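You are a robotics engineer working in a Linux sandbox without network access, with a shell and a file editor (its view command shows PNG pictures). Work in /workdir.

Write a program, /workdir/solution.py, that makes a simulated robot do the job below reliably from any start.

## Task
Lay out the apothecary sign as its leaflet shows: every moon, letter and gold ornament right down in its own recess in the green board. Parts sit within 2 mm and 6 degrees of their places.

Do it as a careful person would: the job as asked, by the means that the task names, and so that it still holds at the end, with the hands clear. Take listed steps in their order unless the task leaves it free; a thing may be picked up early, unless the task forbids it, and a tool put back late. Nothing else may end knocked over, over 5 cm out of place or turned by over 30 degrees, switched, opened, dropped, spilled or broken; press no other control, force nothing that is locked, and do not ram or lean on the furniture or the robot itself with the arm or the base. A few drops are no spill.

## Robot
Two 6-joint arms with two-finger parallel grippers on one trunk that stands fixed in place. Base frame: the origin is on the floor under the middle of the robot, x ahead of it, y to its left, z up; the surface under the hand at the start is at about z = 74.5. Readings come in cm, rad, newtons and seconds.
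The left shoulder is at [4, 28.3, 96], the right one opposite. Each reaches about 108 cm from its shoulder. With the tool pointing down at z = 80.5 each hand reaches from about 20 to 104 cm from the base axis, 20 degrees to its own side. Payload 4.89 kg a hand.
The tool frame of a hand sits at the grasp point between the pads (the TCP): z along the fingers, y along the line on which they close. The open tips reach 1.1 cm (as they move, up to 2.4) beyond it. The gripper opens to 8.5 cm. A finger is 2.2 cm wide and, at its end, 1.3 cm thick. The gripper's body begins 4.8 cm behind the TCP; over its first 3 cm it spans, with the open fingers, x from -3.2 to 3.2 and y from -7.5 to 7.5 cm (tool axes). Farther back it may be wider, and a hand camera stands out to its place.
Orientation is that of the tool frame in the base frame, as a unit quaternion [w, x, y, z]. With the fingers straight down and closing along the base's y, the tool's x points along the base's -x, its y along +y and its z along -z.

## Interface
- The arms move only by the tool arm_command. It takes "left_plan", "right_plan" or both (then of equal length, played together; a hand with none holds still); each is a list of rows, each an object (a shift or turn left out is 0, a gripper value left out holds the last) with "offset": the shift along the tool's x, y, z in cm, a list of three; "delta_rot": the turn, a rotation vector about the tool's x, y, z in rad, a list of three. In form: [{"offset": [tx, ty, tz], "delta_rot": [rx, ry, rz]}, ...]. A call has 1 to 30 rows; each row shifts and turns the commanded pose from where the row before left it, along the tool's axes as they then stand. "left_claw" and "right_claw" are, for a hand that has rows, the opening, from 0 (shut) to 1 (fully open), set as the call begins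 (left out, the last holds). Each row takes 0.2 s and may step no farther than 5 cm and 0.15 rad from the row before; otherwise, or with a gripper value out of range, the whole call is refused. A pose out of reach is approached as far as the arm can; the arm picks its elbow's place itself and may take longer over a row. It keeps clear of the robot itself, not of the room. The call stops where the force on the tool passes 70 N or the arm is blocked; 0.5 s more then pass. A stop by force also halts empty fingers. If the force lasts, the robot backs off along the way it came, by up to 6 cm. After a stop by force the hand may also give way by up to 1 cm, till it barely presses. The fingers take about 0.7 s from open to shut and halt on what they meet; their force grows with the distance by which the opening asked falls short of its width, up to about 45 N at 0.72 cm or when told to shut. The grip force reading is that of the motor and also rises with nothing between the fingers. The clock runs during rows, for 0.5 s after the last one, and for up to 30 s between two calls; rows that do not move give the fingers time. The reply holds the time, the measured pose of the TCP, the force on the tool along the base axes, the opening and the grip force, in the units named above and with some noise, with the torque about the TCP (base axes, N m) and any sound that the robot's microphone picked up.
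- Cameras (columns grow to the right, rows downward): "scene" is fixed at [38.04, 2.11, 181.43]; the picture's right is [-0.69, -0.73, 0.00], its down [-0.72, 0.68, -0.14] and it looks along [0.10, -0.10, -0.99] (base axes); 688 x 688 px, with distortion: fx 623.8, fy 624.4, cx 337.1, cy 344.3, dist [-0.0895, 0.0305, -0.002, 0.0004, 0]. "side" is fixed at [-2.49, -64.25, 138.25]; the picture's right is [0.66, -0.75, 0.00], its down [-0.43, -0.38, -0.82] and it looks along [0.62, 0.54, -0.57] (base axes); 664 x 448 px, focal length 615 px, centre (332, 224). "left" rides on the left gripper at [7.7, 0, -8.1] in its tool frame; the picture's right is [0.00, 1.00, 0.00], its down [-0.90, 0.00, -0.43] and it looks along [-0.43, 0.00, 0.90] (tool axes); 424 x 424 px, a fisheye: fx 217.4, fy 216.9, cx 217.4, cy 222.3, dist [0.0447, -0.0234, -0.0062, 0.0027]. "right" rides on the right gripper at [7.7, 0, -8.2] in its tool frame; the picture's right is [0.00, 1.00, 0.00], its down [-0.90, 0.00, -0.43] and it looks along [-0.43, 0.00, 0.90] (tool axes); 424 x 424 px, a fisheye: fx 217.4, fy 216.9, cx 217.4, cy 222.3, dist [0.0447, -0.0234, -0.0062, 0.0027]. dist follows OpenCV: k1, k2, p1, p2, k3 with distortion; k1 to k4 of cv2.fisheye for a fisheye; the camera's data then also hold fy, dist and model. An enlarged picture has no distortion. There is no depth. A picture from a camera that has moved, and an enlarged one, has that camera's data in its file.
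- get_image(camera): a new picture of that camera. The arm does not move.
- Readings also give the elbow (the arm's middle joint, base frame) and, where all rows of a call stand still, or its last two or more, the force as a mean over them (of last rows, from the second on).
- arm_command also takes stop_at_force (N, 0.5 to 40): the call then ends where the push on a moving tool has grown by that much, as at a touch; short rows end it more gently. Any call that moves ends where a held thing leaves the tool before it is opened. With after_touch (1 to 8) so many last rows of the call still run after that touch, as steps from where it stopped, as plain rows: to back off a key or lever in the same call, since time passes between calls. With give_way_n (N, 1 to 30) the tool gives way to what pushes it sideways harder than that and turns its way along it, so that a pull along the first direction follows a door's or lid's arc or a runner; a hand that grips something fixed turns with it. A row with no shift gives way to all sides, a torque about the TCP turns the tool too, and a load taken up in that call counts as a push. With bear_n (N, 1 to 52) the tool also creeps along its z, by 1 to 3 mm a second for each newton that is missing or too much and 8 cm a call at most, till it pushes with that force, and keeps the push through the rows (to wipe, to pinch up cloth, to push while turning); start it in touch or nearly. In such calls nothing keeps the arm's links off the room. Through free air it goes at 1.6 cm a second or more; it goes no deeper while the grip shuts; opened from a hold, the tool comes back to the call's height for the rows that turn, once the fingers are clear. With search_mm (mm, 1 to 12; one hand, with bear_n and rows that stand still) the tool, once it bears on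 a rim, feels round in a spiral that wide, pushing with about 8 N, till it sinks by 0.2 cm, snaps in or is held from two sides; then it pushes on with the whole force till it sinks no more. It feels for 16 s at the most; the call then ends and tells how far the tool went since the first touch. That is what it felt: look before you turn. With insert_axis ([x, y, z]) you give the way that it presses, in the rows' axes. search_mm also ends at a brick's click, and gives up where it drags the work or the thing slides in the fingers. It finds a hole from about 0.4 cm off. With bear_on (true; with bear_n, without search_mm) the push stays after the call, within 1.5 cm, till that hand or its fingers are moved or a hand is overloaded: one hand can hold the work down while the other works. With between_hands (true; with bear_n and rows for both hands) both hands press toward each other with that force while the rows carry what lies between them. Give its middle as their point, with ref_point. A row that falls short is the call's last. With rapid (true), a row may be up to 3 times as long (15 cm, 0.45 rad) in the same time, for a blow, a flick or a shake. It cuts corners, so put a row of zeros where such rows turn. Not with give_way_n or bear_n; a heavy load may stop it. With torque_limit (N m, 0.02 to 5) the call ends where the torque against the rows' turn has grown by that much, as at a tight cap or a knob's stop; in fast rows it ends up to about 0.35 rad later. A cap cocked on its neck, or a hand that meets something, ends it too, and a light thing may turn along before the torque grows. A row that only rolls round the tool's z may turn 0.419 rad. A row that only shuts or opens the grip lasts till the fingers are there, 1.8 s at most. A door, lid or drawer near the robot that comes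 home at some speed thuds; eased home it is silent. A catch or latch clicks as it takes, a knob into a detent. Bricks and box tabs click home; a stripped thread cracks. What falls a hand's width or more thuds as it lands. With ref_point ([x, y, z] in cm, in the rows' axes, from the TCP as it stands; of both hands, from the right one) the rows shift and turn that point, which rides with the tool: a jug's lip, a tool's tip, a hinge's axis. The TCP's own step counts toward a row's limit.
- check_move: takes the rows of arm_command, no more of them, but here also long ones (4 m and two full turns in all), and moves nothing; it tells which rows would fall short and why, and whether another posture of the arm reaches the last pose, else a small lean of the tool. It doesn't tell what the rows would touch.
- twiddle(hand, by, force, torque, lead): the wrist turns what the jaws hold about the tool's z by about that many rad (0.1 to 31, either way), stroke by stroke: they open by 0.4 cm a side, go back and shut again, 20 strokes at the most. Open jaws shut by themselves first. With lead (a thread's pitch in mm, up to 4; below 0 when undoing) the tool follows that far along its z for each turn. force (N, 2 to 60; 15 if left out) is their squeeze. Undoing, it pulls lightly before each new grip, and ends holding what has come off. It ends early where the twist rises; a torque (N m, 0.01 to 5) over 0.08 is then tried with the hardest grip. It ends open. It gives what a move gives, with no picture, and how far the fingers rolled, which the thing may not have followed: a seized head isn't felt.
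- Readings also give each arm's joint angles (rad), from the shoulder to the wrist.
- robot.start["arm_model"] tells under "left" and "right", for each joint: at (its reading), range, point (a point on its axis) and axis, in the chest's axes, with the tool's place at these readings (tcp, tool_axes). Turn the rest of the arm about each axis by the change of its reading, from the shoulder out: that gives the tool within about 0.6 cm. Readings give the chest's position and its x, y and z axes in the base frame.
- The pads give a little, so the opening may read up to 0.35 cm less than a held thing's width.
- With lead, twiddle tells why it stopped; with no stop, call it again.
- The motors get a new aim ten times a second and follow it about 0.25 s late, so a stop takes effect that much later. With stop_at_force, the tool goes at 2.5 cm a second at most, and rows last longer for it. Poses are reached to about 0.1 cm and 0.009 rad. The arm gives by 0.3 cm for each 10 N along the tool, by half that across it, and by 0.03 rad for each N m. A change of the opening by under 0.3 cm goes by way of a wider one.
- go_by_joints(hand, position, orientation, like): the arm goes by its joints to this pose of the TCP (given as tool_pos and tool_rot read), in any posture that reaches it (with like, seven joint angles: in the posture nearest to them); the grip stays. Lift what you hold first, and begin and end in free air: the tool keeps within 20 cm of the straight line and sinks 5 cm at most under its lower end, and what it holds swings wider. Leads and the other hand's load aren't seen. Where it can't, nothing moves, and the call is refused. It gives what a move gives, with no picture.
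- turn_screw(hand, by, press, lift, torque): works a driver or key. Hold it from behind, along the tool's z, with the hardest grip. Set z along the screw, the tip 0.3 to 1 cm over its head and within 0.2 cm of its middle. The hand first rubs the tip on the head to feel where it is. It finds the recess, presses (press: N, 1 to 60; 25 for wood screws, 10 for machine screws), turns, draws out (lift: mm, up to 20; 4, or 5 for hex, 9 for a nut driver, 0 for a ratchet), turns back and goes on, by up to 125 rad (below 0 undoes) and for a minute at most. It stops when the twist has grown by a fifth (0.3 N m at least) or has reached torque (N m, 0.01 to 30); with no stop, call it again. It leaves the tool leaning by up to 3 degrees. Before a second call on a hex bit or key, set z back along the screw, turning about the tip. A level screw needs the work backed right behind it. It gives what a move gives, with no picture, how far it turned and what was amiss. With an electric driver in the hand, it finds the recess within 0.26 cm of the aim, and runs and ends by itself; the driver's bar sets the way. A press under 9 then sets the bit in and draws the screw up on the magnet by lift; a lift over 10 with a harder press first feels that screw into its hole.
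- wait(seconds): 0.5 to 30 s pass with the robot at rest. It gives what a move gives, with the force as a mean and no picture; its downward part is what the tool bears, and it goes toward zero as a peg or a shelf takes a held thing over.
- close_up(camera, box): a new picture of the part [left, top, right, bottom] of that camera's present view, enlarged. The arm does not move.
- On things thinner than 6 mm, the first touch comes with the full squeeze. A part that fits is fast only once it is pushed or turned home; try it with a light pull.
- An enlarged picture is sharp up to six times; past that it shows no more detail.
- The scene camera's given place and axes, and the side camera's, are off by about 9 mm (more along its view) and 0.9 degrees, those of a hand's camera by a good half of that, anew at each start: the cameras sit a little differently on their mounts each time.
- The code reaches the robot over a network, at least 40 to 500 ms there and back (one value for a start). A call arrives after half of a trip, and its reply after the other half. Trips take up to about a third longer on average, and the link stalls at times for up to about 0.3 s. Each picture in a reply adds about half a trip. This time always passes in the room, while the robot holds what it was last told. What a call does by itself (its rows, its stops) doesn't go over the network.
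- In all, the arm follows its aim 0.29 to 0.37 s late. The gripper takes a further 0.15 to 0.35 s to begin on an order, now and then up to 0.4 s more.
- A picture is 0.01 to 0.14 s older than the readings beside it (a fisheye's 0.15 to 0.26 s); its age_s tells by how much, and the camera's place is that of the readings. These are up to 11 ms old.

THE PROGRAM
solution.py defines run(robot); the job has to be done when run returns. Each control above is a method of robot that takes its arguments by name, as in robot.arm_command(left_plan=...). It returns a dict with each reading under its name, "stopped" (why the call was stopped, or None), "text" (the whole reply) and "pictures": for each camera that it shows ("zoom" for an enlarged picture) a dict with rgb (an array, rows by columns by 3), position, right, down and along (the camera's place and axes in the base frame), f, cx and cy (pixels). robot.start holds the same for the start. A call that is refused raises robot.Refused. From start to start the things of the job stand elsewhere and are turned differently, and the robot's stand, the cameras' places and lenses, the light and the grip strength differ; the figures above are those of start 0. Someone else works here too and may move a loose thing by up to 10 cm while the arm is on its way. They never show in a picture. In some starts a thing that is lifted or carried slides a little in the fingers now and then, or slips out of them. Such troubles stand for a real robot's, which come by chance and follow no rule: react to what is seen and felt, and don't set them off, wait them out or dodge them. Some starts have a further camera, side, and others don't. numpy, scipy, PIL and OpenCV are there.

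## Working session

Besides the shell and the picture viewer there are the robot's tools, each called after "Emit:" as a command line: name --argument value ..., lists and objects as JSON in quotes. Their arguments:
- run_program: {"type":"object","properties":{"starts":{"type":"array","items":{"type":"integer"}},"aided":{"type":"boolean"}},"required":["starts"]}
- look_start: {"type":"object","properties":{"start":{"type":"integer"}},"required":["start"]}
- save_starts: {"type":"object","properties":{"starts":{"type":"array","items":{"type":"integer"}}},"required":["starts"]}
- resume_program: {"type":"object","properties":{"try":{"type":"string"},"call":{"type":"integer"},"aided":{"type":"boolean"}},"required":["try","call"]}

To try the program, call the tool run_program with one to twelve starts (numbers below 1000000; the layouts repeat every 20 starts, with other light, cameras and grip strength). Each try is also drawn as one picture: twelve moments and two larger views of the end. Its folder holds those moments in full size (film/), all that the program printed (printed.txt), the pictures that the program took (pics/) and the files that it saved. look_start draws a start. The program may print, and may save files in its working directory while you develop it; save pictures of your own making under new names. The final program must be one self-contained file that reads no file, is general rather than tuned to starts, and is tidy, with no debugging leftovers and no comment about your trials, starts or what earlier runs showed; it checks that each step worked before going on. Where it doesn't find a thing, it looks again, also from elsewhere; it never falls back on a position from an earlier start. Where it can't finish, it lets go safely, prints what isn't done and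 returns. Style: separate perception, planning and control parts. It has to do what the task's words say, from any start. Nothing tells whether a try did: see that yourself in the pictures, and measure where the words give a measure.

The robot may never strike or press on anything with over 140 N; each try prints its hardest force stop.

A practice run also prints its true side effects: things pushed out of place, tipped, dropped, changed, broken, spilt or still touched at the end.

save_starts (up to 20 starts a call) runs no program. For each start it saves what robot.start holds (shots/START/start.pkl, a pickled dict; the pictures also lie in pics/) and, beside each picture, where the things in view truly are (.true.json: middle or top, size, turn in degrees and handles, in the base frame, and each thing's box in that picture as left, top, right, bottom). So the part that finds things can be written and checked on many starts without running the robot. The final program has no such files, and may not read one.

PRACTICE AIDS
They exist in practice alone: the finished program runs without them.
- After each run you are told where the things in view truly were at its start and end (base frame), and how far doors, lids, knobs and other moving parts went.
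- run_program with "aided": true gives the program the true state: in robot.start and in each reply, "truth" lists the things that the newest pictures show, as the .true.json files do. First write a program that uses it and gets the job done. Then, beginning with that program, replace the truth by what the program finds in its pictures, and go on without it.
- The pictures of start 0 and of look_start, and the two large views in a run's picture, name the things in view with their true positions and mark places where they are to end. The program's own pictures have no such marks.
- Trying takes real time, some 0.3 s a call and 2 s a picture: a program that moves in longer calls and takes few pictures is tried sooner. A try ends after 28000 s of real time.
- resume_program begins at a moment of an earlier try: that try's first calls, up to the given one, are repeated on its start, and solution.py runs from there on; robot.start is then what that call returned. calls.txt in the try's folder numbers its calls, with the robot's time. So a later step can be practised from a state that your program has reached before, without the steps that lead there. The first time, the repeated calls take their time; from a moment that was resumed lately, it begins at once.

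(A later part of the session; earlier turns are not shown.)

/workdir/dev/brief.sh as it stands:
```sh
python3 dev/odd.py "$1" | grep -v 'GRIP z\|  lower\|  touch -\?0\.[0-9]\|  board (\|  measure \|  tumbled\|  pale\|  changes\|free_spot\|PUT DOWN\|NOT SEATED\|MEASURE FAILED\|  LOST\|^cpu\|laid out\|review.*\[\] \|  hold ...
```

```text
truly, at the start (base frame, cm): recessed sign board middle [69.0, 2.8, 75.2], turned -90.0 degrees; full moon middle [54.4, 40.7, 75.1], turned -60.0 degrees; gibbous moon middle [54.7, -27.6, 75.1], turned 168.0 degrees; half moon middle [74.1, -30.7, 75.1], turned 43.0 degrees; thick crescent moon middle [52.5, 27.2, 75.1], turned -74.0 degrees; crescent moon middle [61.4, -26.2, 75.1], turned 124.0 degrees; thin crescent moon middle [62.3, 25.7, 75.1], turned 14.0 degrees; sign letter a middle [77.9, 40.9, 75.1], turned 146.0 degrees; sign letter f middle [60.5, 30.5, 75.1], turned -86.0 degrees; sign letter a middle [60.3, -35.4, 75.1], turned -103.0 degrees; sign letter e middle [65.9, 43.9, 75.1], turned 151.0 degrees; sign letter r middle [54.1, 33.2, 75.1], turned 20.0 degrees; sign letter i middle [89.5, -33.1, 75.1], turned 60.0 degrees; sign letter e middle [69.2, -24.6, 75.1], turned -177.0 degrees; sign letter s middle [58.0, -19.2, 75.1], turned 62.0 degrees; gold scroll middle [79.7, -22.1, 75.2], turned -66.0 degrees
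truly, at the end (base frame, cm): recessed sign board middle [69.1, 2.7, 75.2], turned -90.0 degrees; full moon middle [62.3, 15.6, 75.7], turned 178.0 degrees; gibbous moon middle [62.8, 10.9, 75.7], turned -91.0 degrees; half moon middle [63.2, 5.7, 75.7], turned -89.0 degrees; thick crescent moon middle [63.2, 0.4, 75.7], turned -89.0 degrees; crescent moon middle [63.0, -4.7, 75.7], turned -90.0 degrees; thin crescent moon middle [62.5, -9.9, 75.7], turned -90.0 degrees; sign letter a middle [68.6, 9.2, 75.7], turned -88.0 degrees; sign letter f middle [68.6, 12.4, 75.7], turned -90.0 degrees; sign letter a middle [73.4, 2.7, 75.7], turned -90.0 degrees; sign letter e middle [68.6, 5.9, 75.7], turned -89.0 degrees; sign letter r middle [68.6, 2.5, 75.7], turned -89.0 degrees; sign letter i middle [68.7, -0.3, 75.7], turned 90.0 degrees; sign letter e middle [68.7, -3.2, 75.7], turned -90.0 degrees; sign letter s middle [68.7, -7.1, 75.7], turned -90.0 degrees; gold scroll middle [74.6, 12.6, 75.8], turned -90.0 degrees
.5 -0.4 -0.7] l 0.77
[430]   touch -0.6 [-0.3 0.3 1.9]
[431]   seated
[433] find_board (69.09 2.85 75.95 y-89.6 t0.0) q0.84
[433] leaflet (86.33 -5.33 74.53 y-86.9 t0.0)
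[434] review (69.08 2.76 75.63 y-89.6 t0.0) [] 0.94/0.2 0.95/0.7 0.96/0.7 0.88/0.5 0.91/0.9 0.93/0.5 0.94/0.5 0.95/0.3 0.96/0.3 0.94/0.6 0.95/0.8 0.96/0.4 0.96/0.5 0.95/0.9 0.92/0.7 0.87/0.7 0.88/0.7
The sign is laid out.
cpu 54
....................................................................................................................................................................................................................................................................................................................................................................................................................................................................................................................................................................................................................................................................................................................................................................................................................................................................................................................................................................................................................................................................................................................................................................................................................................................................................................................................................................................................................................................................................................................................................................................................................................................................................................................................................................................................................................................................................................................................................................................................................................................................................................................................................................................

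start 214: the program ran to its end; ended at 1216 s after 528 calls; force stops 0; side effects: none; picture: runs/034_start214/film.png
truly, at the start (base frame, cm): recessed sign board middle [68.3, 6.2, 75.2], turned -102.0 degrees; full moon middle [52.3, 45.8, 75.1], turned -69.0 degrees; gibbous moon middle [49.0, -23.3, 75.1], turned 14.0 degrees; half moon middle [60.3, -32.7, 75.1], turned 177.0 degrees; thick crescent moon middle [52.6, 31.1, 75.1], turned -75.0 degrees; crescent moon middle [64.7, -18.3, 75.1], turned 72.0 degrees; thin crescent moon middle [61.9, 39.6, 75.1], turned 98.0 degrees; sign letter a middle [73.3, 45.2, 75.1], turned -152.0 degrees; sign letter f middle [60.2, 29.9, 75.1], turned -69.0 degrees; sign letter a middle [66.2, -34.4, 75.1], turned -77.0 degrees; sign letter e middle [60.8, 44.7, 75.1], turned -135.0 degrees; sign letter r middle [56.0, 36.0, 75.1], turned -101.0 degrees; sign letter i middle [74.1, -31.1, 75.1], turned -47.0 degrees; sign letter e middle [62.5, -26.5, 75.1], turned -94.0 degrees; sign letter s middle [56.6, -22.4, 75.1], turned -161.0 degrees; gold scroll middle [80.0, -19.3, 75.2], turned 88.0 degrees
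truly, at the end (base frame, cm): recessed sign board middle [68.3, 6.2, 75.2], turned -102.0 degrees; full moon middle [64.4, 20.2, 75.7], turned -21.0 degrees; gibbous moon middle [63.9, 15.5, 75.7], turned -102.0 degrees; half moon middle [63.2, 10.3, 75.7], turned -104.0 degrees; thick crescent moon middle [62.0, 5.3, 75.7], turned -102.0 degrees; crescent moon middle [60.6, 0.2, 75.7], turned -102.0 degrees; thin crescent moon middle [59.0, -4.7, 75.7], turned -103.0 degrees; sign letter a middle [69.1, 12.6, 75.7], turned -101.0 degrees; sign letter f middle [69.8, 15.7, 75.7], turned -102.0 degrees; sign letter a middle [72.5, 5.2, 75.7], turned -102.0 degrees; sign letter e middle [68.4, 9.4, 75.7], turned -102.0 degrees; sign letter r middle [67.8, 6.1, 75.7], turned -102.0 degrees; sign letter i middle [67.2, 3.3, 75.7], turned 78.0 degrees; sign letter e middle [66.6, 0.5, 75.7], turned -102.0 degrees; sign letter s middle [65.8, -3.4, 75.7], turned -102.0 degrees; gold scroll middle [75.7, 14.6, 75.8], turned -103.0 degrees
72.59 5.32 75.14 y-102.2 t1.1) d [0.3 0.1 0.2] l 0.89
[525]   seated
[527] find_board (68.31 6.22 75.79 y-102.1 t0.0) q0.75
[527] leaflet (87.67 7.67 74.52 y-90.7 t0.0)
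[528] review (68.35 6.21 75.62 y-102.0 t0.0) [] 0.94/0.8 0.95/0.3 0.95/0.5 0.92/0.7 0.92/0.7 0.94/0.6 0.93/0.2 0.93/0.5 0.93/0.5 0.92/0.7 0.96/0.6 0.93/1.0 0.91/0.7 0.59/1.5 0.90/0.3 0.73/0.7 0.94/0.4
The sign is laid out.
cpu 83
....................................................................................................................................................................................................................................................................................................................................................................................................................................................................................................................................................................................................................................................................................................................................................................................................................................................................................................................................................................................................................................................................................................................................................................................................................................................................................................................................................................................................................................................................................................................................................................................................................................................................................................................................................................................................................................................................................................................................................................................................................................................................................................................................................................................

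start 219: the program ran to its end; ended at 1052 s after 483 calls; force stops 0; side effects: none; picture: runs/034_start219/film.png
truly, at the start (base frame, cm): recessed sign board middle [60.1, 14.0, 75.2], turned -89.0 degrees; full moon middle [40.7, 52.4, 75.1], turned 167.0 degrees; gibbous moon middle [42.8, -17.6, 75.1], turned -63.0 degrees; half moon middle [63.4, -17.1, 75.1], turned 21.0 degrees; thick crescent moon middle [41.7, 28.2, 75.1], turned -66.0 degrees; crescent moon middle [42.0, -8.1, 75.1], turned 138.0 degrees; thin crescent moon middle [57.6, 37.8, 75.1], turned -90.0 degrees; sign letter a middle [62.1, 48.7, 75.1], turned -121.0 degrees; sign letter f middle [49.2, 37.3, 75.1], turned -113.0 degrees; sign letter a middle [45.4, -25.6, 75.1], turned 72.0 degrees; sign letter e middle [52.6, 52.1, 75.1], turned -129.0 degrees; sign letter r middle [42.0, 39.8, 75.1], turned 17.0 degrees; sign letter i middle [52.1, -12.6, 75.1], turned -173.0 degrees; sign letter e middle [51.3, -19.5, 75.1], turned -93.0 degrees; sign letter s middle [59.2, -8.5, 75.1], turned -98.0 degrees; gold scroll middle [73.0, -22.4, 75.2], turned -99.0 degrees
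truly, at the end (base frame, cm): recessed sign board middle [60.1, 13.9, 75.2], turned -89.0 degrees; full moon middle [53.2, 26.8, 75.7], turned 44.0 degrees; gibbous moon middle [53.8, 22.0, 75.7], turned -90.0 degrees; half moon middle [54.0, 16.8, 75.7], turned -89.0 degrees; thick crescent moon middle [54.2, 11.6, 75.7], turned -89.0 degrees; crescent moon middle [53.9, 6.4, 75.7], turned -89.0 degrees; thin crescent moon middle [53.5, 1.3, 75.7], turned -90.0 degrees; sign letter a middle [59.5, 20.5, 75.7], turned -89.0 degrees; sign letter f middle [59.4, 23.6, 75.7], turned -90.0 degrees; sign letter a middle [64.4, 14.0, 75.7], turned -90.0 degrees; sign letter e middle [59.6, 17.0, 75.7], turned -89.0 degrees; sign letter r middle [59.6, 13.6, 75.7], turned -90.0 degrees; sign letter i middle [59.6, 10.9, 75.7], turned -89.0 degrees; sign letter e middle [59.7, 8.0, 75.7], turned -88.0 degrees; sign letter s middle [59.7, 4.0, 75.7], turned -89.0 degrees; gold scroll middle [65.4, 23.9, 75.8], turned -89.0 degrees
64.42 13.99 75.26 y-90.4 t0.6) d [0.4 0.6 1.2] l 0.89
[479]   seated
[482] find_board (60.09 13.92 75.86 y-89.5 t0.0) q0.84
[482] leaflet (77.00 8.33 74.55 y-89.8 t0.0)
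[483] review (60.08 13.89 75.65 y-89.4 t0.0) [] 0.95/1.1 0.95/0.1 0.96/0.1 0.91/0.1 0.92/1.1 0.93/0.1 0.92/0.5 0.94/0.8 0.95/0.3 0.93/1.0 0.95/0.5 0.93/0.2 0.95/0.8 0.90/0.5 0.87/0.7 0.91/0.5 0.94/0.3
The sign is laid out.
cpu 74
....................................................................................................................................................................................................................................................................................................................................................................................................................................................................................................................................................................................................................................................................................................................................................................................................................................................................................................................................................................................................................................................................................................................................................................................................................................................................................................................................................................................................................................................................................................................................................................................................................................................................................................................................................................................................................................................................................................................................................................................................................................................................................................................................................................................

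start 226: the program ran to its end; ended at 2759 s after 1100 calls; force stops 0; side effects: none; picture: runs/034_start226/film.png
truly, at the start (base frame, cm): recessed sign board middle [50.3, 4.8, 75.2], turned -91.0 degrees; full moon middle [40.0, 44.4, 75.1], turned -91.0 degrees; gibbous moon middle [38.6, -23.9, 75.1], turned 177.0 degrees; half moon middle [49.1, -33.3, 75.1], turned -165.0 degrees; thick crescent moon middle [38.0, 28.0, 75.1], turned -77.0 degrees; crescent moon middle [53.3, -21.5, 75.1], turned -32.0 degrees; thin crescent moon middle [44.6, 29.6, 75.1], turned -132.0 degrees; sign letter a middle [74.0, 35.1, 75.1], turned -160.0 degrees; sign letter f middle [54.8, 27.4, 75.1], turned 37.0 degrees; sign letter a middle [41.8, -31.6, 75.1], turned -24.0 degrees; sign letter e middle [47.6, 43.5, 75.1], turned 42.0 degrees; sign letter r middle [39.9, 37.1, 75.1], turned 176.0 degrees; sign letter i middle [57.3, -33.0, 75.1], turned -86.0 degrees; sign letter e middle [46.9, -25.6, 75.1], turned -91.0 degrees; sign letter s middle [45.6, -19.6, 75.1], turned 129.0 degrees; gold scroll middle [62.6, -22.1, 75.2], turned 173.0 degrees
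truly, at the end (base frame, cm): recessed sign board middle [50.4, 4.8, 75.2], turned -91.0 degrees; full moon middle [43.9, 17.9, 75.7], turned 146.0 degrees; gibbous moon middle [44.3, 13.2, 75.7], turned -93.0 degrees; half moon middle [44.4, 8.0, 75.7], turned -90.0 degrees; thick crescent moon middle [44.3, 2.7, 75.7], turned -91.0 degrees; crescent moon middle [44.1, -2.5, 75.7], turned -91.0 degrees; thin crescent moon middle [43.3, -7.6, 75.7], turned -89.0 degrees; sign letter a middle [49.9, 11.3, 75.7], turned -90.0 degrees; sign letter f middle [50.0, 14.6, 75.7], turned -91.0 degrees; sign letter a middle [54.6, 4.7, 75.7], turned -92.0 degrees; sign letter e middle [49.9, 8.0, 75.7], turned -91.0 degrees; sign letter r middle [49.8, 4.6, 75.7], turned -91.0 degrees; sign letter i middle [59.0, -33.1, 75.1], turned -87.0 degrees; sign letter e middle [49.8, -1.1, 75.7], turned -91.0 degrees; sign letter s middle [49.7, -5.0, 75.7], turned -90.0 degrees; gold scroll middle [56.1, 14.6, 75.8], turned -91.0 degrees
.5 t0.0) q0.76
[1073] leaflet (69.00 9.00 74.53 y-93.6 t0.0)
[1081] SURVEY 1 []
[1083] PLAN letter I (58.71 -32.98 74.53 y92.8 t0.0) right g(0.00 0.00 2.88 y0.0 t0.0) w3.30 o4.30 m0.90 s-2.35 
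[1090]   BOARD GONE (50.25 4.93 75.63 y-91.3 t0.0) q0.50 n81 d [-0.9 0.2]
[1095]   PUT DOWN
[1097] find_board (50.35 4.90 75.86 y-91.5 t0.0) q0.76
[1097] leaflet (69.00 9.00 74.53 y-93.6 t0.0)
OVER
cpu 573
....................................................................................................................................................................................................................................................................................................................................................................................................................................................................................................................................................................................................................................................................................................................................................................................................................................................................................................................................................................................................................................................................................................................................................................................................................................................................................................................................................................................................................................................................................................................................................................................................................................................................................................................................................................................................................................................................................................................................................................................................................................................................................................................................................................................

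start 228: the program ran to its end; ended at 1138 s after 525 calls; force stops 0; side effects: none; picture: runs/034_start228/film.png
truly, at the start (base frame, cm): recessed sign board middle [53.7, 1.5, 75.2], turned -90.0 degrees; full moon middle [43.4, 32.2, 75.1], turned -173.0 degrees; gibbous moon middle [34.7, -30.2, 75.1], turned -81.0 degrees; half moon middle [48.2, -34.3, 75.1], turned -124.0 degrees; thick crescent moon middle [34.6, 19.8, 75.1], turned 86.0 degrees; crescent moon middle [40.1, -22.2, 75.1], turned -91.0 degrees; thin crescent moon middle [50.1, 35.6, 75.1], turned 172.0 degrees; sign letter a middle [63.6, 41.0, 75.1], turned 70.0 degrees; sign letter f middle [38.0, 24.9, 75.1], turned 91.0 degrees; sign letter a middle [36.6, -38.9, 75.1], turned 58.0 degrees; sign letter e middle [42.5, 38.5, 75.1], turned -73.0 degrees; sign letter r middle [35.9, 41.7, 75.1], turned 142.0 degrees; sign letter i middle [56.6, -33.1, 75.1], turned -179.0 degrees; sign letter e middle [49.9, -23.5, 75.1], turned -46.0 degrees; sign letter s middle [35.5, -13.5, 75.1], turned 92.0 degrees; gold scroll middle [60.2, -22.6, 75.2], turned 162.0 degrees
truly, at the end (base frame, cm): recessed sign board middle [53.6, 1.4, 75.2], turned -90.0 degrees; full moon middle [46.9, 14.4, 75.7], turned 127.0 degrees; gibbous moon middle [47.4, 9.7, 75.7], turned -91.0 degrees; half moon middle [47.7, 4.5, 75.7], turned -90.0 degrees; thick crescent moon middle [47.5, -0.8, 75.7], turned -90.0 degrees; crescent moon middle [47.4, -6.0, 75.7], turned -90.0 degrees; thin crescent moon middle [46.7, -11.1, 75.7], turned -90.0 degrees; sign letter a middle [53.1, 7.9, 75.7], turned -91.0 degrees; sign letter f middle [53.1, 11.1, 75.7], turned -90.0 degrees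; sign letter a middle [57.9, 1.5, 75.7], turned -90.0 degrees; sign letter e middle [53.0, 4.5, 75.7], turned -90.0 degrees; sign letter r middle [53.0, 1.2, 75.7], turned -90.0 degrees; sign letter i middle [53.0, -1.6, 75.7], turned -90.0 degrees; sign letter e middle [53.1, -4.5, 75.7], turned -89.0 degrees; sign letter s middle [53.0, -8.4, 75.7], turned -89.0 degrees; gold scroll middle [59.1, 11.2, 75.8], turned -91.0 degrees
-0.6 0.7 1.8] l 0.78
[521]   touch -0.1 [-0.4 -0.0 4.1]
[522]   seated
[524] find_board (53.65 1.48 75.77 y-90.6 t0.0) q0.82
[524] leaflet (73.67 3.67 74.51 y-91.7 t0.0)
[525] review (53.62 1.44 75.61 y-90.5 t0.0) [] 0.95/0.7 0.95/0.3 0.96/0.3 0.91/1.1 0.93/0.4 0.95/0.9 0.93/0.5 0.93/0.4 0.91/0.3 0.89/0.7 0.94/0.7 0.90/0.6 0.89/0.1 0.91/0.7 0.89/0.1 0.88/0.7 0.89/0.4
The sign is laid out.
cpu 60
............................................................................................................................................................................................................................................................................................................................................................................................................................................................................................................................................................................................................................................................................................................................................................................................................................................................................................................................................................................................................................................................................................................................................................................................................................................................................................................................................................................................................................................................................................................................................................................................................................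........................................................................................................................................................................................................................................................................................................................................................................................................................................................................................................................................................

start 235: the program ran to its end; ended at 1143 s after 545 calls; force stops 0; side effects: none; picture: runs/034_start235/film.png
truly, at the start (base frame, cm): recessed sign board middle [51.2, 7.5, 75.2], turned -90.0 degrees; full moon middle [39.6, 42.7, 75.1], turned 89.0 degrees; gibbous moon middle [40.8, -19.4, 75.1], turned -69.0 degrees; half moon middle [40.8, -30.1, 75.1], turned -55.0 degrees; thick crescent moon middle [34.6, 29.9, 75.1], turned 53.0 degrees; crescent moon middle [57.2, -14.1, 75.1], turned -73.0 degrees; thin crescent moon middle [52.3, 32.9, 75.1], turned 157.0 degrees; sign letter a middle [53.0, 46.2, 75.1], turned -13.0 degrees; sign letter f middle [47.3, 30.0, 75.1], turned -66.0 degrees; sign letter a middle [33.7, -30.2, 75.1], turned 47.0 degrees; sign letter e middle [51.8, 38.5, 75.1], turned 83.0 degrees; sign letter r middle [41.0, 36.4, 75.1], turned 19.0 degrees; sign letter i middle [55.9, -29.9, 75.1], turned 114.0 degrees; sign letter e middle [54.5, -22.2, 75.1], turned -50.0 degrees; sign letter s middle [33.6, -18.7, 75.1], turned -120.0 degrees; gold scroll middle [73.1, -18.2, 75.2], turned 48.0 degrees
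truly, at the end (base frame, cm): recessed sign board middle [51.1, 7.5, 75.2], turned -90.0 degrees; full moon middle [44.4, 20.5, 75.7], turned -61.0 degrees; gibbous moon middle [45.0, 15.8, 75.7], turned -90.0 degrees; half moon middle [45.2, 10.5, 75.7], turned -90.0 degrees; thick crescent moon middle [45.1, 5.3, 75.7], turned -90.0 degrees; crescent moon middle [44.9, 0.1, 75.7], turned -91.0 degrees; thin crescent moon middle [44.3, -5.0, 75.7], turned -90.0 degrees; sign letter a middle [50.6, 14.0, 75.7], turned -90.0 degrees; sign letter f middle [50.7, 17.2, 75.7], turned -90.0 degrees; sign letter a middle [55.4, 7.4, 75.7], turned -91.0 degrees; sign letter e middle [50.6, 10.5, 75.7], turned -91.0 degrees; sign letter r middle [50.6, 7.3, 75.7], turned -90.0 degrees; sign letter i middle [50.6, 4.4, 75.7], turned -91.0 degrees; sign letter e middle [50.6, 1.5, 75.7], turned -90.0 degrees; sign letter s middle [50.6, -2.4, 75.7], turned -90.0 degrees; gold scroll middle [56.6, 17.3, 75.8], turned -91.0 degrees
55.43 7.51 75.21 y-91.0 t2.4) d [-0.2 -0.1 0.9] l 0.85
[542]   seated
[544] find_board (51.19 7.59 75.86 y-90.3 t0.0) q0.83
[544] leaflet (69.33 14.00 74.52 y-90.7 t0.0)
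[545] review (51.15 7.54 75.62 y-90.3 t0.0) [] 0.94/0.8 0.95/0.3 0.92/0.8 0.92/1.0 0.94/0.9 0.93/0.5 0.91/0.4 0.90/0.4 0.90/0.5 0.93/0.9 0.91/0.8 0.89/0.3 0.87/0.3 0.84/0.9 0.88/0.7 0.95/0.8 0.91/0.4
The sign is laid out.
cpu 80
....................................................................................................................................................................................................................................................................................................................................................................................................................................................................................................................................................................................................................................................................................................................................................................................................................................................................................................................................................................................................................................................................................................................................................................................................................................................................................................................................................................................................................................................................................................................................................................................................................................................................................................................................................................................................................................................................................................................................................................................................................................................................................................................................................................................

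start 236: the program ran to its end; ended at 1016 s after 487 calls; force stops 0; side effects: none; picture: runs/034_start236/film.png
truly, at the start (base frame, cm): recessed sign board middle [58.4, 7.8, 75.2], turned -87.0 degrees; full moon middle [41.9, 48.6, 75.1], turned -145.0 degrees; gibbous moon middle [45.3, -20.6, 75.1], turned -180.0 degrees; half moon middle [51.9, -30.1, 75.1], turned -129.0 degrees; thick crescent moon middle [42.4, 33.9, 75.1], turned -81.0 degrees; crescent moon middle [53.5, -21.0, 75.1], turned 98.0 degrees; thin crescent moon middle [45.9, 38.2, 75.1], turned 104.0 degrees; sign letter a middle [67.4, 41.2, 75.1], turned -115.0 degrees; sign letter f middle [53.1, 30.9, 75.1], turned -34.0 degrees; sign letter a middle [57.9, -15.1, 75.1], turned -169.0 degrees; sign letter e middle [52.3, 42.7, 75.1], turned -168.0 degrees; sign letter r middle [39.4, 39.7, 75.1], turned -22.0 degrees; sign letter i middle [80.3, -22.5, 75.1], turned 91.0 degrees; sign letter e middle [63.1, -23.9, 75.1], turned -78.0 degrees; sign letter s middle [39.1, -11.1, 75.1], turned 47.0 degrees; gold scroll middle [61.0, -30.9, 75.2], turned 148.0 degrees
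truly, at the end (base frame, cm): recessed sign board middle [58.2, 7.9, 75.2], turned -87.0 degrees; full moon middle [50.9, 20.5, 75.7], turned 94.0 degrees; gibbous moon middle [51.7, 15.8, 75.7], turned -88.0 degrees; half moon middle [52.2, 10.6, 75.7], turned -86.0 degrees; thick crescent moon middle [52.4, 5.4, 75.7], turned -87.0 degrees; crescent moon middle [52.4, 0.2, 75.7], turned -87.0 degrees; thin crescent moon middle [52.2, -5.0, 75.7], turned -87.0 degrees; sign letter a middle [57.4, 14.4, 75.7], turned -88.0 degrees; sign letter f middle [57.2, 17.6, 75.7], turned -87.0 degrees; sign letter a middle [62.5, 8.1, 75.7], turned -87.0 degrees; sign letter e middle [57.6, 11.0, 75.7], turned -88.0 degrees; sign letter r middle [57.7, 7.6, 75.7], turned -87.0 degrees; sign letter i middle [57.9, 4.8, 75.7], turned 93.0 degrees; sign letter e middle [58.0, 1.9, 75.7], turned -87.0 degrees; sign letter s middle [58.2, -1.9, 75.7], turned -87.0 degrees; gold scroll middle [63.2, 18.0, 75.8], turned -87.0 degrees
 (62.53 8.08 75.23 y-87.4 t0.3) d [-0.2 0.7 0.9] l 0.92
[483]   seated
[486] find_board (58.25 7.86 75.78 y-87.5 t0.0) q0.83
[486] leaflet (77.33 1.00 74.54 y-86.9 t0.0)
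[487] review (58.25 7.82 75.64 y-87.5 t0.0) [] 0.96/0.3 0.97/0.3 0.97/0.6 0.92/0.2 0.94/0.9 0.95/1.0 0.95/0.7 0.95/0.5 0.97/0.1 0.95/0.8 0.96/0.5 0.96/0.6 0.96/0.8 0.92/0.4 0.91/0.7 0.91/0.5 0.96/0.9
The sign is laid out.
cpu 59
....................................................................................................................................................................................................................................................................................................................................................................................................................................................................................................................................................................................................................................................................................................................................................................................................................................................................................................................................................................................................................................................................................................................................................................................................................................................................................................................................................................................................................................................................................................................................................................................................................................................................................................................................................................................................................................................................................................................................................................................................................................................................................................................................................................................
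```

```bash
cd /workdir; dev/brief.sh '034_*' | head -80; ls runs | tail -15
```

```text
== runs/034_start201
[72]   STOP slip (58.79 -7.60 80.29 y-36.4 t0.4)
[93]   LOCATE True right gibbous moon (55.63 -15.03 74.52 y-126.8 t0.0) -> (54.24 -17.46 75.65 y-159.3 t3.4)
[199]   SLID hold (0.30 0.11 -2.95 y91.2 t0.2) l0.46 d [2.0 0.1] 1.1 w 1.73 18.6
[199]   INSERT FAILED
[257]   PICK FAILED w 3.8
[261]   LOCATE True left letter A (74.42 36.54 74.52 y-60.8 t0.0) -> (77.37 29.37 74.52 y-50.0 t0.0)
[510] review (64.83 -2.35 75.62 y-91.0 t0.0) ['letter A'] min l 0.62 max d 1.7
== runs/034_start202
[16] calib [-0.12  0.38  0.17] [-0.27 -0.09  0.75] (67.15 -7.46 75.64 y-91.5 t0.0) 0.053
[97]   SLID hold (-0.29 0.02 -2.79 y-29.8 t0.1) l0.51 d [-2.4 0.3] 0.0 w 4.4 34.1
[97]   INSERT FAILED
[437] review (67.12 -7.51 75.62 y-91.1 t0.0) ['half moon', 'letter A'] min l 0.85 max d 1.3
== runs/034_start203
[423] review (56.13 -2.50 75.60 y-90.6 t0.0) ['half moon', 'letter A'] min l 0.88 max d 0.9
== runs/034_start205
[16] calib [-0.49  0.38 -0.1 ] [-0.05 -0.08  0.52] (66.65 -2.54 75.66 y-90.1 t0.0) 0.051
[104]   PICK FAILED w 5.43
[108]   LOCATE True left full moon (58.18 35.36 74.56 y0.8 t0.0) -> (49.54 34.76 74.56 y1.7 t0.0)
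[180]   SLID hold (-0.35 -0.09 -3.02 y-86.9 t0.0) l0.52 d [-2.1 0.1] 3.3 w 1.73 30.3
[180]   INSERT FAILED
[278]   STOP slip (66.76 -21.90 80.15 y-9.6 t0.5)
[465] review (66.66 -2.56 75.66 y-90.2 t0.0) ['letter A'] min l 0.87 max d 0.8
== runs/034_start207
[70]   touch -1.0 [0.5 -0.8 2.6]
[364]   MOVE MISSED (57.21 -7.83 78.76 y71.1 t0.3) (57.29 -7.88 78.81 y71.0 t0.4)
[364]   INSERT FAILED
[435]   STOP slip (65.39 5.31 80.10 y-95.2 t0.2)
[460]   LOCATE True right right gold scroll (61.62 12.57 74.54 y-61.3 t0.0) -> (63.64 11.32 75.56 y-95.6 t90.6)
[460] PLAN right gold scroll (63.64 11.32 75.56 y-95.6 t90.6) left g(1.77 2.89 0.60 y147.6 t90.0) w1.20 o2.80 m0.69 s-4.34 ASIDE
[466]   STOP slip (61.75 11.72 83.13 y9.1 t17.9)
[492]   LOCATE True right right gold scroll (62.80 12.68 74.54 y-159.6 t0.0) -> (57.02 16.27 76.81 y-147.5 t101.2)
[492] PLAN right gold scroll (57.02 16.27 76.81 y-147.5 t101.2) left g(-2.01 -0.99 0.60 y121.0 t90.0) w1.20 o2.80 m0.47 s-4.48 ASIDE
[543] review (56.99 -11.75 75.64 y1.1 t0.0) ['thick crescent'] min l 0.79 max d 1.1
== runs/034_start209
== runs/034_start214
[74]   SLID hold (-0.46 0.05 -2.84 y-92.6 t0.2) l0.71 d [-4.8 0.4] -2.8 w 3.28 19.7
[74]   INSERT FAILED
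[129] PLAN thin crescent (61.96 39.74 74.52 y98.3 t0.0) left g(-0.11 0.00 2.99 y-90.0 t0.0) w0.98 o1.98 m0.72 s-3.90 ASIDE
[428] PLAN left gold scroll (80.02 -19.23 74.52 y87.5 t0.0) right g(-0.06 0.63 2.86 y-146.0 t0.0) w3.43 o4.43 m0.78 s-4.04 ASIDE
[450]   SLID hold (-0.49 -0.56 -2.80 y-35.2 t0.2) l0.84 d [-2.8 0.0] -1.1 w 3.38 23.5
[450]   INSERT FAILED
[490]   SLID hold (-0.26 0.59 -2.87 y-145.8 t0.2) l0.37 d [0.0 0.0] 0.0 w 3.21 14.0
[490]   INSERT FAILED
[521] review (68.35 6.21 75.62 y-102.0 t0.0) ['letter A'] min l 0.59 max d 1.5
== runs/034_start219
[383]   touch 2.9 [0.1 -0.2 0.7]
[393]   touch 2.5 [0.2 -0.4 1.2]
[400]   STOP slip (56.15 38.71 80.20 y124.8 t0.2)
[421]   EXAMINE False left left gold scroll [59.96 31.98 74.55] (59.96 31.98 74.55 y-89.2 t0.0)
[423]   LOCATE True left left gold scroll (59.96 31.98 74.55 y-89.2 t0.0) -> (59.02 35.32 74.55 y-78.2 t0.0)
[475] review (60.08 13.89 75.65 y-89.4 t0.0) ['letter A'] min l 0.87 max d 1.1
== runs/034_start226
[16] calib [-0.14 -0.18 -0.09] [-0.35  0.1   0.45] (50.29 4.83 75.67 y-91.1 t0.0) 0.041
[116]   PICK FAILED w 2.03
[136]   LOCATE True left thin crescent (44.57 29.63 74.53 y-131.8 t0.0) -> (47.31 37.45 74.47 y-139.4 t0.2)
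[256]   BOARD GONE (50.30 4.91 75.63 y-91.4 t0.0) q0.54 n323 d [-0.5 0.4]
[271] SURVEY 9 []
[300]   BOARD GONE (50.23 4.91 75.63 y-91.4 t0.0) q0.49 n292 d [-1.7 0.6]
[315] SURVEY 8 []
[324]   BOARD GONE (50.26 4.90 75.63 y-91.4 t0.0) q0.50 n294 d [-0.9 -0.2]
[340] SURVEY 8 []
[350]   BOARD GONE (50.26 4.91 75.63 y-91.4 t0.0) q0.49 n292 d [-0.9 -0.1]
[365] SURVEY 8 []
[374]   BOARD GONE (50.25 4.93 75.63 y-91.4 t0.0) q0.50 n295 d [-1.0 0.0]
[389] SURVEY 8 []
[399]   BOARD GONE (50.28 4.91 75.63 y-91.1 t0.0) q0.50 n285 d [-0.5 -0.2]
[414] SURVEY 8 []
[423]   BOARD GONE (50.26 4.93 75.63 y-91.4 t0.0) q0.50 n283 d [-1.0 0.1]
[438] SURVEY 8 []
[448]   BOARD GONE (50.25 4.91 75.63 y-91.4 t0.0) q0.49 n286 d [-1.1 -0.2]
[463] SURVEY 8 []
[473]   BOARD GONE (50.25 4.91 75.63 y-91.4 t0.0) q0.51 n272 d [-1.0 -0.1]
[489] SURVEY 8 []
[498]   BOARD GONE (50.26 4.92 75.63 y-91.4 t0.0) q0.52 n297 d [-0.9 -0.0]
[514] SURVEY 8 []
[523]   BOARD GONE (50.26 4.93 75.63 y-91.4 t0.0) q0.50 n289 d [-1.0 0.1]
[538] SURVEY 8 []
[606]   BOARD GONE (50.37 4.95 75.63 y-91.4 t0.0) q0.52 n245 d [0.2 1.0]
[621] SURVEY 5 []
033_start116
033_start117
033_start118
034_start201
034_start202
034_start203
034_start205
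034_start207
034_start209
034_start214
034_start219
034_start226
034_start228
034_start235
034_start236
```

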